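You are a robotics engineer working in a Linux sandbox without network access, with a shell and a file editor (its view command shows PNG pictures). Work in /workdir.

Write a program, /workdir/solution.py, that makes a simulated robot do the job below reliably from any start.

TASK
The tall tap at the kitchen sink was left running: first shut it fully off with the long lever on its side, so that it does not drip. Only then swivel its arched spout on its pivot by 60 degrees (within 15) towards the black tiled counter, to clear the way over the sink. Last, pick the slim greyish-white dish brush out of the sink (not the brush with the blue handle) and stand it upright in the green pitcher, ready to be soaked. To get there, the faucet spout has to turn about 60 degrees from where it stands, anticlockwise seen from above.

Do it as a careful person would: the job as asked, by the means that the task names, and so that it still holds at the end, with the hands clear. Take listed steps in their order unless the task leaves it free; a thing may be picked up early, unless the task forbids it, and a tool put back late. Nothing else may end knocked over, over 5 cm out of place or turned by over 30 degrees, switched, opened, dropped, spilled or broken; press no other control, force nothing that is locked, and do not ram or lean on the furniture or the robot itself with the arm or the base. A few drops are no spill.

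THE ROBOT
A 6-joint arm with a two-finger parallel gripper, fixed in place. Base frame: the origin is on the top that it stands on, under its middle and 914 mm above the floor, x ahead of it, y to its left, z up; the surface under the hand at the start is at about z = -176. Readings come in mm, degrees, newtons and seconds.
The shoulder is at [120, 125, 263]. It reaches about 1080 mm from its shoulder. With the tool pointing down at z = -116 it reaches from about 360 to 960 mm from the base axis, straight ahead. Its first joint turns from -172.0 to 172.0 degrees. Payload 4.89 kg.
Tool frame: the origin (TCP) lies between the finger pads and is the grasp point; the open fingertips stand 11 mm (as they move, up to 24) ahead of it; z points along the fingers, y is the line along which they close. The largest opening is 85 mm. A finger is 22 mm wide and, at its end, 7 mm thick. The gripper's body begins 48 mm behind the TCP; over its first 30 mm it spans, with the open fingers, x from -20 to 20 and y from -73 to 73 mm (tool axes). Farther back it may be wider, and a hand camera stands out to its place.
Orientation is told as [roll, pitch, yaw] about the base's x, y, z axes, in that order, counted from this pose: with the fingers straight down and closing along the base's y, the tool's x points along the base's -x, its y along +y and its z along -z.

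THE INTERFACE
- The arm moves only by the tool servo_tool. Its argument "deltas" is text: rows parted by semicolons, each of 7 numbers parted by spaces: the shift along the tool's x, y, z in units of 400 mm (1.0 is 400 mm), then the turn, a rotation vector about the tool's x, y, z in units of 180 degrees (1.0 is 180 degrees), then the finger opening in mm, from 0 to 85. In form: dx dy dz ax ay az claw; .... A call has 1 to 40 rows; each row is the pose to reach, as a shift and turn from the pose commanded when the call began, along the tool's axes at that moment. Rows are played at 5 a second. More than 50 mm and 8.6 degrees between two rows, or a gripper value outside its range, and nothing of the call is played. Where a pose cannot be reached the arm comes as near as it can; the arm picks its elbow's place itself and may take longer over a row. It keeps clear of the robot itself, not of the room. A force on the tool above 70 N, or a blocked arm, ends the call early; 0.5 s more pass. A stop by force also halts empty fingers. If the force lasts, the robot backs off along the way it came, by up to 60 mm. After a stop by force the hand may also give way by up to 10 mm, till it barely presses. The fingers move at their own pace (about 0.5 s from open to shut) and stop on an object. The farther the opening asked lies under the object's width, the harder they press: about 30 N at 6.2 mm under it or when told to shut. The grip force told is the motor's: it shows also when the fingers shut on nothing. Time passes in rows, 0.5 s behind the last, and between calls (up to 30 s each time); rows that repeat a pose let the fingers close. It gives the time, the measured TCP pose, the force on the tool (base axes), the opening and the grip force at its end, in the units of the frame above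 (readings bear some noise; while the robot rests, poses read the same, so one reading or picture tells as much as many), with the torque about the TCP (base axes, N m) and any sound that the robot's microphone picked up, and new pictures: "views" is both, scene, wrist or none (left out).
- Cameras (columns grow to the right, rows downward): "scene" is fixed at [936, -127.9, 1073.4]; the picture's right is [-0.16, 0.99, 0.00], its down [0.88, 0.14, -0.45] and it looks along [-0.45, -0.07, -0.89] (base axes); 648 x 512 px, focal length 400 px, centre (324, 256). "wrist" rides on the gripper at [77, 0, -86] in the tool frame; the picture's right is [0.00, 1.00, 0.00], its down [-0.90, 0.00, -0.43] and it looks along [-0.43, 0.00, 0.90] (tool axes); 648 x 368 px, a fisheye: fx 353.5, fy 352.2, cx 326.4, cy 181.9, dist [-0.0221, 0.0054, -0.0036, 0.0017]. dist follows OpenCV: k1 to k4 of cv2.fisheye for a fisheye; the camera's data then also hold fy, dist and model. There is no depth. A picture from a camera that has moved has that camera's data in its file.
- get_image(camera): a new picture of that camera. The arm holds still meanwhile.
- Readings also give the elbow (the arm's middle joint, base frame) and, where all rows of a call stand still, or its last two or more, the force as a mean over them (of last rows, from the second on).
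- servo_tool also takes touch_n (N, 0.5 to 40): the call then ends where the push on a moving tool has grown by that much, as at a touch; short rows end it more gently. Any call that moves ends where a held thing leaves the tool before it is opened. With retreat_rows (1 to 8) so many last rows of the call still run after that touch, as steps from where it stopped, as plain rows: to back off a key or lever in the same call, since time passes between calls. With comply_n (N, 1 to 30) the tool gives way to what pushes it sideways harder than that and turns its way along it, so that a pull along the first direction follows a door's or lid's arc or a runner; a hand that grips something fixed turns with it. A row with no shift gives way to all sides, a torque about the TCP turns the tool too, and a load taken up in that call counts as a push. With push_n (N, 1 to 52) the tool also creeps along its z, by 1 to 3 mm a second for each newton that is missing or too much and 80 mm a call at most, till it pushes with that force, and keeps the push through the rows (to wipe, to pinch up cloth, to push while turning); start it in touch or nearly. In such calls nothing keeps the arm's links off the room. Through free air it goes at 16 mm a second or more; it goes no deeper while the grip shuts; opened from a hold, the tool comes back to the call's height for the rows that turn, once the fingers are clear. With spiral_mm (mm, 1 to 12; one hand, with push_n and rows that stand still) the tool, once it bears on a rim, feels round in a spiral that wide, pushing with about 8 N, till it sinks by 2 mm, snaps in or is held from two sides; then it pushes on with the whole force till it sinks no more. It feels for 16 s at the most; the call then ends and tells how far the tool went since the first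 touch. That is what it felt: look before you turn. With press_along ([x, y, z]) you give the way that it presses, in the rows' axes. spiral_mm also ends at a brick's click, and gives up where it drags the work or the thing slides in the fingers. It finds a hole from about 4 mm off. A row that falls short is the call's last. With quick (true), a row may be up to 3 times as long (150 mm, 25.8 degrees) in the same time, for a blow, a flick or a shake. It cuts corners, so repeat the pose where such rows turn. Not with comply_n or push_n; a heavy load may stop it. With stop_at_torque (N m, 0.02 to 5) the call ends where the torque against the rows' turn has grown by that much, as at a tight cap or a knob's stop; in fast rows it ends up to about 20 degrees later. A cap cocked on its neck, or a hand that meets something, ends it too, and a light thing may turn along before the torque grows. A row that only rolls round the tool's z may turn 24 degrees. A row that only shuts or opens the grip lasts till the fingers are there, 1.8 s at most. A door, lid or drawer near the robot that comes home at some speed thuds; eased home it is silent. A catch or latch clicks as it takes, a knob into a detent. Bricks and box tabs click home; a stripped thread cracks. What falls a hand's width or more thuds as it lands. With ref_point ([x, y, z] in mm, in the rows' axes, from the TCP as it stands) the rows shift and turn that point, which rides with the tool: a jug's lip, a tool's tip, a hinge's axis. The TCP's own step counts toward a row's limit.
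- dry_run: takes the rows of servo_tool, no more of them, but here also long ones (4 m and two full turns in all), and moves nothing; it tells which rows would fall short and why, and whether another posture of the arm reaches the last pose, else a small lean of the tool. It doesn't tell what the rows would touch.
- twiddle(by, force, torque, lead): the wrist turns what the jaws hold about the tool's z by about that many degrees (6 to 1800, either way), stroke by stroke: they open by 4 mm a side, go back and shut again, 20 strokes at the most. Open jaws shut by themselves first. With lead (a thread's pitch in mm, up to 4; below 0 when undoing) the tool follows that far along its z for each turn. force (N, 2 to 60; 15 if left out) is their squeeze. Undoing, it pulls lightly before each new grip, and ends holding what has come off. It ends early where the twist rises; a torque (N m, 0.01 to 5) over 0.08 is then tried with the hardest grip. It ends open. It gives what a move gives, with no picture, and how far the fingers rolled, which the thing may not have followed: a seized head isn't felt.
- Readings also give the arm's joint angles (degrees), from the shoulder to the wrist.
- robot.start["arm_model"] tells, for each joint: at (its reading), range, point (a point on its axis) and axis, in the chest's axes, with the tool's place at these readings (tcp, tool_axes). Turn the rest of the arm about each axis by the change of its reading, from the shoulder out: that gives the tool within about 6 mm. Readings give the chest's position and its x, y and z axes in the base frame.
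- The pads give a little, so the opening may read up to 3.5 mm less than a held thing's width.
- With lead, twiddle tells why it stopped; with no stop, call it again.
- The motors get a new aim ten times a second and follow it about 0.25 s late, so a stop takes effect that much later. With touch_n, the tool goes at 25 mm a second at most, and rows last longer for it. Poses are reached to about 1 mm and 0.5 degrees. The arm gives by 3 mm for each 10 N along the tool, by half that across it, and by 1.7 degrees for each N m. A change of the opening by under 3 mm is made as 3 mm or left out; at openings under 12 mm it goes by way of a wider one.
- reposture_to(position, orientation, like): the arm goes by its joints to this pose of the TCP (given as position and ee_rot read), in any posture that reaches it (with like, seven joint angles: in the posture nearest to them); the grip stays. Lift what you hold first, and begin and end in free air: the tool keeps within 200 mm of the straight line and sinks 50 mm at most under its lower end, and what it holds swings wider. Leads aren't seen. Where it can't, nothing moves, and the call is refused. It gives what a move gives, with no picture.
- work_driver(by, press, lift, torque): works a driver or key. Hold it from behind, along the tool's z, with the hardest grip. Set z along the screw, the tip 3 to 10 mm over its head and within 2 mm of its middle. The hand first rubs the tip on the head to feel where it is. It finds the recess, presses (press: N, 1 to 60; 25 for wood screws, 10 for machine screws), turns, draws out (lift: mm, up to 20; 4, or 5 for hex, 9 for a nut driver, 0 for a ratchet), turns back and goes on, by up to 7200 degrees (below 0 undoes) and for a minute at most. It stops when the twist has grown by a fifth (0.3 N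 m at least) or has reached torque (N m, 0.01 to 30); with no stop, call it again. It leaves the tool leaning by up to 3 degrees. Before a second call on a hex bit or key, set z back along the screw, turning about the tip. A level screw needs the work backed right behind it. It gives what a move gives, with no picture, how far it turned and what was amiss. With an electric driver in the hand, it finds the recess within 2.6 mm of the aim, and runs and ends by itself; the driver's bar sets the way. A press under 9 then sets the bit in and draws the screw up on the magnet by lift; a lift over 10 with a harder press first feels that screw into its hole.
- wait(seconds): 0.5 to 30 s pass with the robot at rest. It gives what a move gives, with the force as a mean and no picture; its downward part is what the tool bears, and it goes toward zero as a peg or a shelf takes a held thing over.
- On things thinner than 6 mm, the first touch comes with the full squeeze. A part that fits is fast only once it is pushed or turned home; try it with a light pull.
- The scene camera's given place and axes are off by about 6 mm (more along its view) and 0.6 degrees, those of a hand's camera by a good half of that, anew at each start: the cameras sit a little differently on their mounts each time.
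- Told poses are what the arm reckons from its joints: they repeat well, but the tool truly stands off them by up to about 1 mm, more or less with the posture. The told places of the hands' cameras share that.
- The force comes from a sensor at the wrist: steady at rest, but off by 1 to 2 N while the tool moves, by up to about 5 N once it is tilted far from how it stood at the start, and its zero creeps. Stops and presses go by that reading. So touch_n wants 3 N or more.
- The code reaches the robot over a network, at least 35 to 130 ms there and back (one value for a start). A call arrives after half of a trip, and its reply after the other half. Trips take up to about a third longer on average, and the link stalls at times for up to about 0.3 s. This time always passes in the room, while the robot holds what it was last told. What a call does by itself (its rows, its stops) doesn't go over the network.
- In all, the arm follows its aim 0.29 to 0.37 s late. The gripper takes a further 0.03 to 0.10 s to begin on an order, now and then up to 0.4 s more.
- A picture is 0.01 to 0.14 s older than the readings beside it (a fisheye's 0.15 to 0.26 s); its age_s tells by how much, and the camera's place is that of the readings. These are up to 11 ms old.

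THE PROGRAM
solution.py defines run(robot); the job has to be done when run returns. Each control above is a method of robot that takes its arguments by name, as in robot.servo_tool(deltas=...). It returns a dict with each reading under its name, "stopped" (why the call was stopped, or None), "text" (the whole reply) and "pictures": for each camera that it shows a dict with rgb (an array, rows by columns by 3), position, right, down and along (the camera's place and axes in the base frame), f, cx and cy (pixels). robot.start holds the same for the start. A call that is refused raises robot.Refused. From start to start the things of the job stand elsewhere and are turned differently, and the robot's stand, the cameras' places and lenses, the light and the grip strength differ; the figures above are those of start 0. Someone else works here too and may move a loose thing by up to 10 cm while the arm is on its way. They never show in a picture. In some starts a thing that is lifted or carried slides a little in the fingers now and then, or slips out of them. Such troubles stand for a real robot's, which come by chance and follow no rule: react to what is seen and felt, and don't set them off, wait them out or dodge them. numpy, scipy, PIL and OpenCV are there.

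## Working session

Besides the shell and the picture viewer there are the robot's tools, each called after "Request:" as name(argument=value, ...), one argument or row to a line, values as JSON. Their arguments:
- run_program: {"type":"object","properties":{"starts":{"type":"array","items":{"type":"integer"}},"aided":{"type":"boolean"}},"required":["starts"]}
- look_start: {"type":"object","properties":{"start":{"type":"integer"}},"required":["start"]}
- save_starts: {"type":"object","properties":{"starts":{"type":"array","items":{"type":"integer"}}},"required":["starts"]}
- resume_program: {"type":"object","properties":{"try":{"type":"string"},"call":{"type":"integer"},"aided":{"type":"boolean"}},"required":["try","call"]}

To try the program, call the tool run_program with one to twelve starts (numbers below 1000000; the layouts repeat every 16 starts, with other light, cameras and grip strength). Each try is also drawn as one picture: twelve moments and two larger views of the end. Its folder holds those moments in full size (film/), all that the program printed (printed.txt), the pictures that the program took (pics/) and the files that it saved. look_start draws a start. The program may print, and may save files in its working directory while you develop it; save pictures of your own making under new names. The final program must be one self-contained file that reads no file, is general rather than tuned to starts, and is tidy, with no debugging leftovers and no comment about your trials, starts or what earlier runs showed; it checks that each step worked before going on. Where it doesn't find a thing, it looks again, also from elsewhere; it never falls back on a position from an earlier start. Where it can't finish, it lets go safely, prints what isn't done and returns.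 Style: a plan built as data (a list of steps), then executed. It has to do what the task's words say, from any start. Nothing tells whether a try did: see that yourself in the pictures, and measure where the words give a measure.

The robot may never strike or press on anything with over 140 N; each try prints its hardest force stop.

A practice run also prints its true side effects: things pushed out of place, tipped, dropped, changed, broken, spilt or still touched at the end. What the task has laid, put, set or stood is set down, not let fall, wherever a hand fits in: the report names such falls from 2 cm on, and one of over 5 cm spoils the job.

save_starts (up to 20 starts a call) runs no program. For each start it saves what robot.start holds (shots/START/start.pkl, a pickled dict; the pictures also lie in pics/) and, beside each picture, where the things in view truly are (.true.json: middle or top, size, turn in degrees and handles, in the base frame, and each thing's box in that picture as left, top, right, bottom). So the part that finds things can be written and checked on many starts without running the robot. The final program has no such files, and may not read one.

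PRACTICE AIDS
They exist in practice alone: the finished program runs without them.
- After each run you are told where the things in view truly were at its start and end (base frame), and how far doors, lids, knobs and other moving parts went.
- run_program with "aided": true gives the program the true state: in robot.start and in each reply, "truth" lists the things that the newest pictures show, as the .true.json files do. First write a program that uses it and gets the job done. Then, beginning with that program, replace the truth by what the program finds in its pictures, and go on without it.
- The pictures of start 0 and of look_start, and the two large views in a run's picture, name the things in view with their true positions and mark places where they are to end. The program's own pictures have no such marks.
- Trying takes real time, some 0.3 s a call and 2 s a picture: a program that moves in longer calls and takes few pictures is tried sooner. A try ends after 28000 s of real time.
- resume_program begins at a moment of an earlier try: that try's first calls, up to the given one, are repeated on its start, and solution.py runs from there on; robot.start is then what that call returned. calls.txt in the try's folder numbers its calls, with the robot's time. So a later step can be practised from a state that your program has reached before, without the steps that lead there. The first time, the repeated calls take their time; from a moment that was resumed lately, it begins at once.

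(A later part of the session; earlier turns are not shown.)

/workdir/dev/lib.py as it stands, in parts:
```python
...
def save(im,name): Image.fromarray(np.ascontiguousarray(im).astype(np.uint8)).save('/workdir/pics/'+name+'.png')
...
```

View /workdir/pics/end033.png

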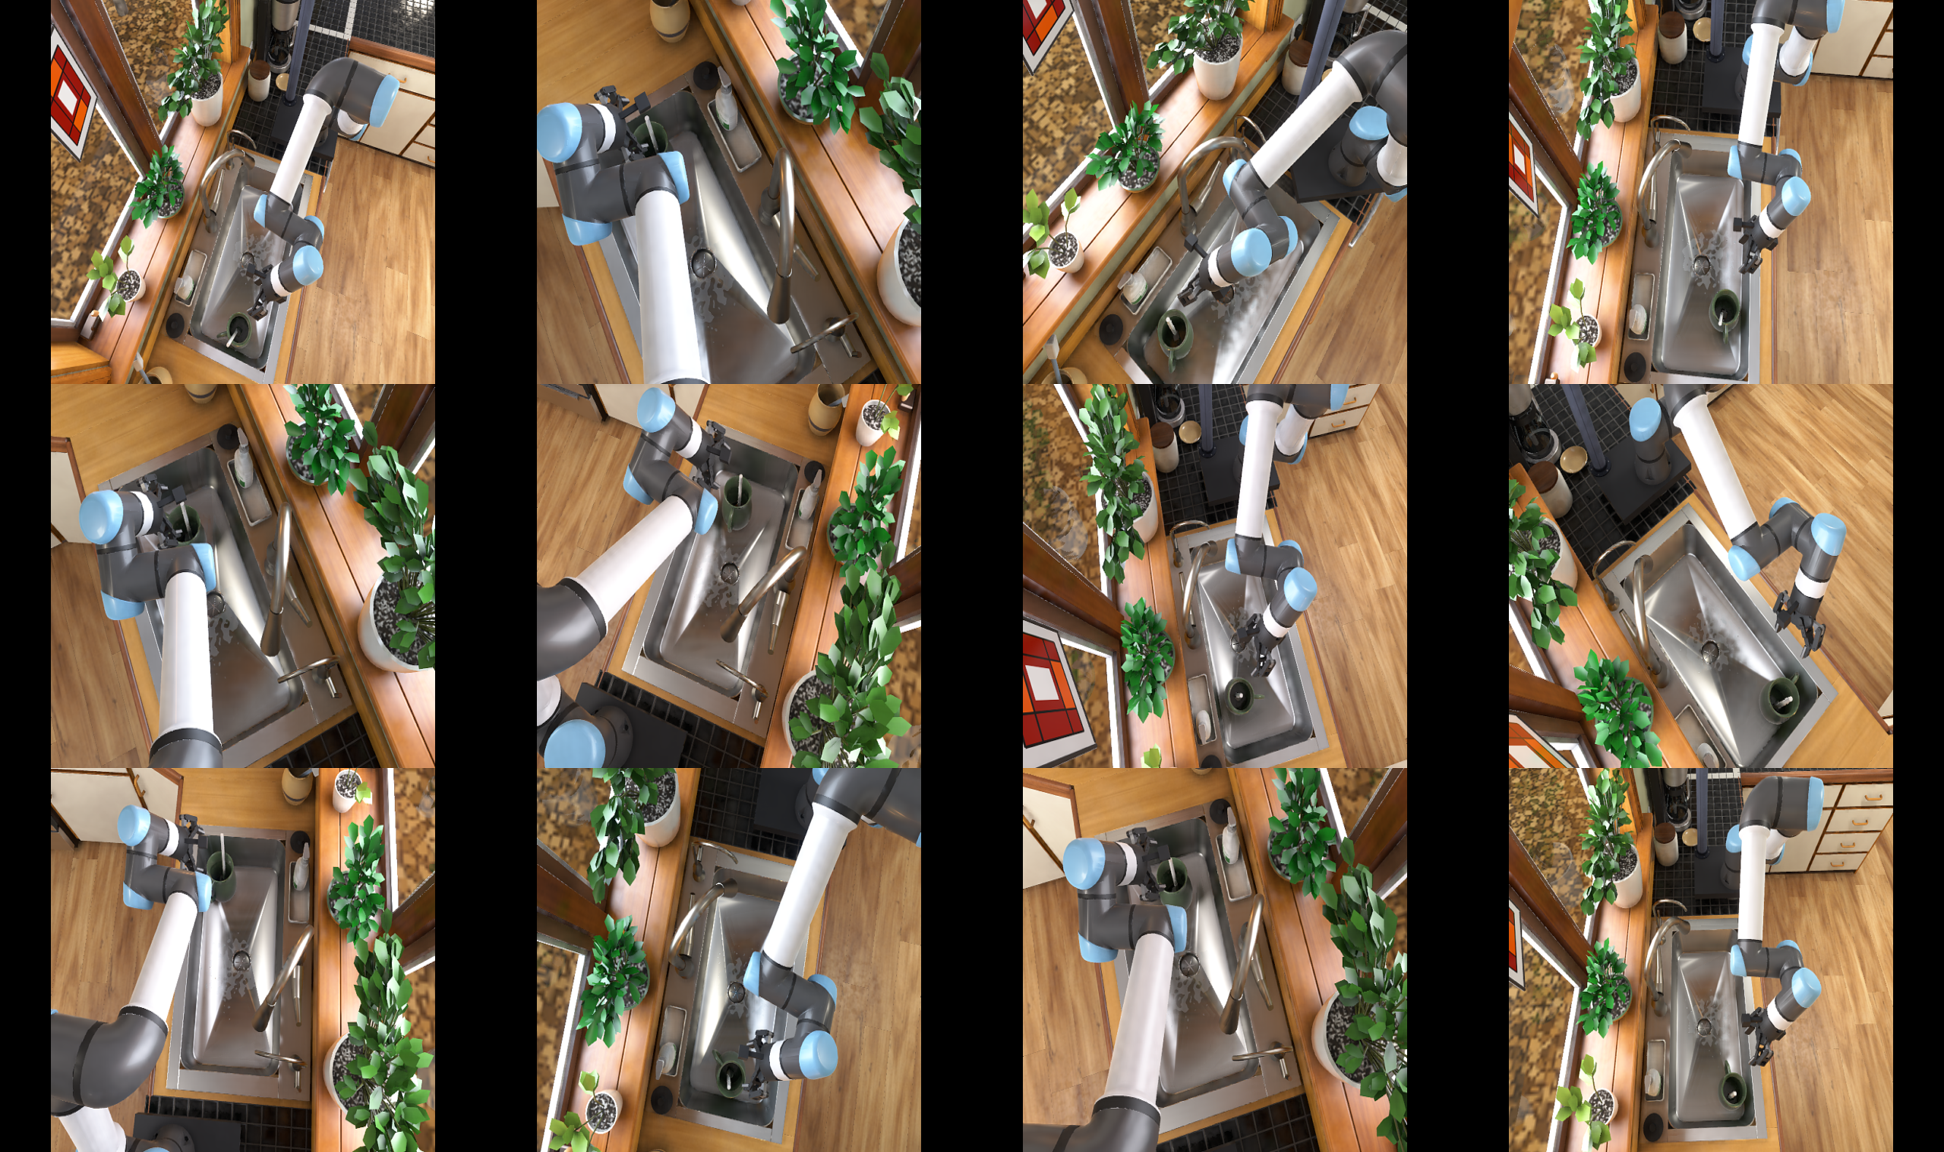

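Request:
run_program(
  starts=[7312,7313,7314,7315],
)

```text
start 7312: the program ran to its end; ended at 145 s after 85 calls; force stops 0; side effects: none; picture: runs/034_start7312/film.png
truly, at the start (base frame, mm): faucet lever middle [517.0, -396.0, 82.0], turned to 45.0 degrees (shut 0.0, open 45.0); faucet spout middle [610.0, -276.0, 315.0], turned to 0.0 degrees (shut 0.0, open 60.0); dish brush middle [692.0, -190.0, -166.0], turned -90.0 degrees; stoneware pitcher middle [848.0, -89.0, -85.0], turned -159.0 degrees; jade plant middle [301.0, -495.0, 492.0], turned -90.0 degrees; sink window right sash middle [292.0, -618.0, 718.0], turned to 0.0 degrees (shut 0.0, open 40.0)
truly, at the end (base frame, mm): faucet lever middle [517.0, -390.0, 84.0], turned to 0.0 degrees (shut 0.0, open 45.0); faucet spout middle [513.0, -330.0, 315.0], turned to 58.0 degrees (shut 0.0, open 60.0); dish brush middle [899.0, -88.0, -37.0], turned -15.0 degrees; stoneware pitcher middle [848.0, -89.0, -85.0], turned -159.0 degrees; soap dispenser pump middle [885.0, -400.0, 168.0], slid to -0.0 (shut 0.0, open 13.0); soap dispenser middle [875.0, -400.0, 78.0], turned 180.0 degrees; soap tray middle [830.0, -400.0, 14.0], turned -90.0 degrees
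truly, parts that move: faucet lever turns from 0 (shut) to 45 (open) degrees: 45 at the start, -0 to 45 on the way, 0 at the end; faucet spout turns from 0 (shut) to 60 (open) degrees: 0 at the start, -0.2 to 58 on the way, 58 at the end; sink window right sash turns from 0 (shut) to 40 (open) degrees: 0 at the start, 0 to 0 on the way, 0 at the end; drinking water lever turns from 0 (shut) to 60 (open) degrees: 0 at the start, 0 to 0 on the way, 0 at the end; soap dispenser pump slides from 0 (shut) to 13 (open) mm: -0 at the start, -0 to -0 on the way, -0 at the end
done: find the sink and its tap
done: shut the tap with its lever
done: swivel the spout by 60 degrees
done: find the brush and the pitcher
done: make room for the hand at the brush's tail
done: pick up the brush
done: set the brush down in the pitcher
done: leave the brush standing in the pitcher

start 7313: the program ran to its end; ended at 185 s after 110 calls; force stops 0; side effects: none; picture: runs/034_start7313/film.png
truly, at the start (base frame, mm): faucet lever middle [517.0, -396.0, 82.0], turned to 45.0 degrees (shut 0.0, open 45.0); faucet spout middle [610.0, -276.0, 315.0], turned to 0.0 degrees (shut 0.0, open 60.0); dish brush middle [692.0, -190.0, -166.0], turned -90.0 degrees; stoneware pitcher middle [846.0, -184.0, -85.0], turned -41.0 degrees
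truly, at the end (base frame, mm): faucet lever middle [517.0, -390.0, 84.0], turned to 0.0 degrees (shut 0.0, open 45.0); faucet spout middle [513.0, -330.0, 315.0], turned to 58.3 degrees (shut 0.0, open 60.0); dish brush middle [870.0, -84.0, -35.0], turned -14.0 degrees; stoneware pitcher middle [894.0, -98.0, -85.0], turned -41.0 degrees; soap dispenser pump middle [885.0, -400.0, 168.0], slid to -0.0 (shut 0.0, open 13.0); soap dispenser middle [875.0, -400.0, 78.0], turned 180.0 degrees; soap tray middle [830.0, -400.0, 14.0], turned -90.0 degrees
truly, parts that move: faucet lever turns from 0 (shut) to 45 (open) degrees: 45 at the start, -0 to 45 on the way, 0 at the end; faucet spout turns from 0 (shut) to 60 (open) degrees: 0 at the start, 0 to 58.3 on the way, 58.3 at the end; drinking water lever turns from 0 (shut) to 60 (open) degrees: 0 at the start, 0 to 0 on the way, 0 at the end; soap dispenser pump slides from 0 (shut) to 13 (open) mm: -0 at the start, -0 to -0 on the way, -0 at the end; sink window right sash turns from 0 (shut) to 40 (open) degrees: 0 at the start, 0 to 0 on the way, 0 at the end
done: find the sink and its tap
done: shut the tap with its lever
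done: swivel the spout by 60 degrees
done: find the brush and the pitcher
done: make room for the hand at the brush's tail
pick up the brush: the hand did not get where it was sent (stopped in row 5: the held thing left the tool; the commanded pose is now the measured one)
done: find the brush and the pitcher
done: make room for the hand at the brush's tail
done: pick up the brush
done: set the brush down in the pitcher
done: leave the brush standing in the pitcher

start 7314: the program ran to its end; ended at 138 s after 84 calls; force stops 0; side effects: none; picture: runs/034_start7314/film.png
truly, at the start (base frame, mm): faucet lever middle [517.0, -396.0, 82.0], turned to 45.0 degrees (shut 0.0, open 45.0); faucet spout middle [610.0, -276.0, 315.0], turned to 0.0 degrees (shut 0.0, open 60.0); dish brush middle [692.0, -190.0, -166.0], turned -90.0 degrees; stoneware pitcher middle [823.0, -160.0, -85.0], turned -72.0 degrees; jade plant middle [301.0, -495.0, 492.0], turned -90.0 degrees; sink window right sash middle [292.0, -618.0, 718.0], turned to 0.0 degrees (shut 0.0, open 40.0); mint plant middle [681.0, -500.0, 412.0], turned -90.0 degrees
truly, at the end (base frame, mm): faucet lever middle [517.0, -390.0, 84.0], turned to 0.0 degrees (shut 0.0, open 45.0); faucet spout middle [514.0, -329.0, 315.0], turned to 57.8 degrees (shut 0.0, open 60.0); dish brush middle [821.0, -141.0, -35.0], turned -30.0 degrees; stoneware pitcher middle [823.0, -160.0, -85.0], turned -72.0 degrees; soap dispenser pump middle [885.0, -400.0, 168.0], slid to -0.0 (shut 0.0, open 13.0); soap dispenser middle [875.0, -400.0, 78.0], turned 180.0 degrees; soap tray middle [830.0, -400.0, 14.0], turned -90.0 degrees; mint plant middle [681.0, -500.0, 412.0], turned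 -90.0 degrees
truly, parts that move: faucet lever turns from 0 (shut) to 45 (open) degrees: 45 at the start, -0 to 45 on the way, 0 at the end; faucet spout turns from 0 (shut) to 60 (open) degrees: 0 at the start, -0.2 to 57.8 on the way, 57.8 at the end; sink window right sash turns from 0 (shut) to 40 (open) degrees: 0 at the start, 0 to 0 on the way, 0 at the end; drinking water lever turns from 0 (shut) to 60 (open) degrees: 0 at the start, 0 to 0 on the way, 0 at the end; soap dispenser pump slides from 0 (shut) to 13 (open) mm: -0 at the start, -0 to -0 on the way, -0 at the end
done: find the sink and its tap
done: shut the tap with its lever
done: swivel the spout by 60 degrees
done: find the brush and the pitcher
done: make room for the hand at the brush's tail
done: pick up the brush
done: set the brush down in the pitcher
done: leave the brush standing in the pitcher

start 7315: the program ran to its end; ended at 149 s after 89 calls; force stops 0; side effects: none; picture: runs/034_start7315/film.png
truly, at the start (base frame, mm): faucet lever middle [517.0, -396.0, 82.0], turned to 45.0 degrees (shut 0.0, open 45.0); faucet spout middle [610.0, -276.0, 315.0], turned to 0.0 degrees (shut 0.0, open 60.0); dish brush middle [692.0, -190.0, -166.0], turned -90.0 degrees; stoneware pitcher middle [849.0, -150.0, -85.0], turned 51.0 degrees; jade plant middle [301.0, -495.0, 492.0], turned -90.0 degrees; sink window right crank middle [110.0, -555.0, 355.0], turned to 0.0 degrees (shut 0.0, open 720.0); sink window right sash middle [292.0, -618.0, 718.0], turned to 0.0 degrees (shut 0.0, open 40.0)
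truly, at the end (base frame, mm): faucet lever middle [517.0, -390.0, 84.0], turned to 0.0 degrees (shut 0.0, open 45.0); faucet spout middle [513.0, -329.0, 315.0], turned to 57.8 degrees (shut 0.0, open 60.0); dish brush middle [862.0, -182.0, -37.0], turned -31.0 degrees; stoneware pitcher middle [849.0, -150.0, -85.0], turned 51.0 degrees; soap dispenser pump middle [885.0, -400.0, 168.0], slid to -0.0 (shut 0.0, open 13.0); soap dispenser middle [875.0, -400.0, 78.0], turned 180.0 degrees; soap tray middle [830.0, -400.0, 14.0], turned -90.0 degrees; mint plant middle [681.0, -500.0, 412.0], turned -90.0 degrees; pothos cutting middle [941.0, -476.0, 426.0], turned -90.0 degrees
truly, parts that move: faucet lever turns from 0 (shut) to 45 (open) degrees: 45 at the start, -0 to 45 on the way, 0 at the end; faucet spout turns from 0 (shut) to 60 (open) degrees: 0 at the start, -0.1 to 57.8 on the way, 57.8 at the end; sink window right crank turns from 0 (shut) to 720 (open) degrees: 0 at the start, 0 to 0 on the way, 0 at the end; sink window right sash turns from 0 (shut) to 40 (open) degrees: 0 at the start, 0 to 0 on the way, 0 at the end; drinking water lever turns from 0 (shut) to 60 (open) degrees: 0 at the start, 0 to 0 on the way, 0 at the end; soap dispenser pump slides from 0 (shut) to 13 (open) mm: -0 at the start, -0 to -0 on the way, -0 at the end; sink window left crank turns from 0 (shut) to 720 (open) degrees: 0 at the start, 0 to 0 on the way, 0 at the end
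done: find the sink and its tap
done: shut the tap with its lever
done: swivel the spout by 60 degrees
done: find the brush and the pitcher
done: make room for the hand at the brush's tail
done: pick up the brush
done: set the brush down in the pitcher
done: leave the brush standing in the pitcher
```

```bash
cd /workdir && python - <<'E'
from PIL import Image; import glob
ds=sorted(glob.glob('runs/034_start*'))
W,H=486,276
M=Image.new('RGB',(W*2,H*2))
for i,d in enumerate(ds):
    M.paste(Image.open(sorted(glob.glob(d+'/pics/*_wrist.png'))[-1]).convert('RGB').resize((W,H)),(W*(i%2),H*(i//2)))
M.save('pics/end034.png')
E
md5sum solution.py dev/final.py
```

```text
0b60f2f0f3bf5866cf888daffbab3ee4  solution.py
0b60f2f0f3bf5866cf888daffbab3ee4  dev/final.py
```

View /workdir/pics/end034.png

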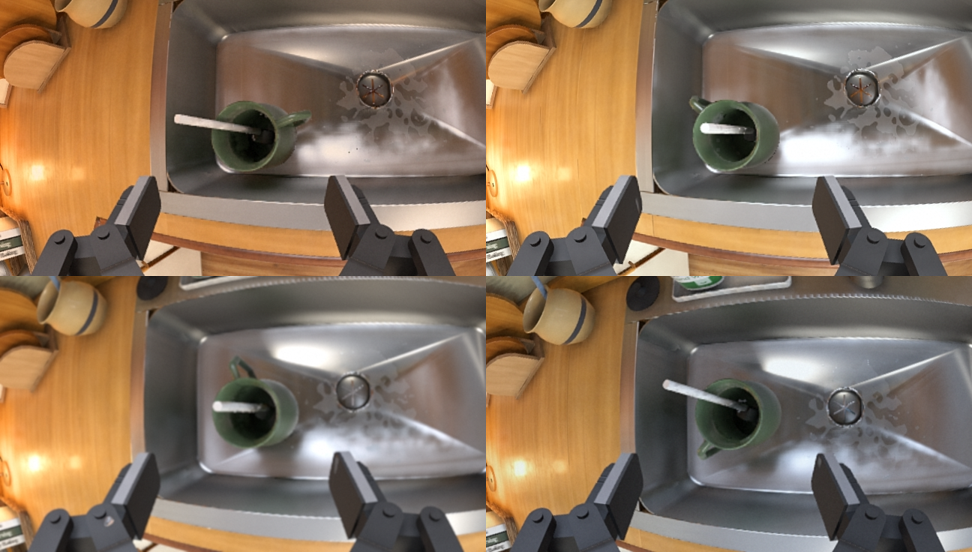

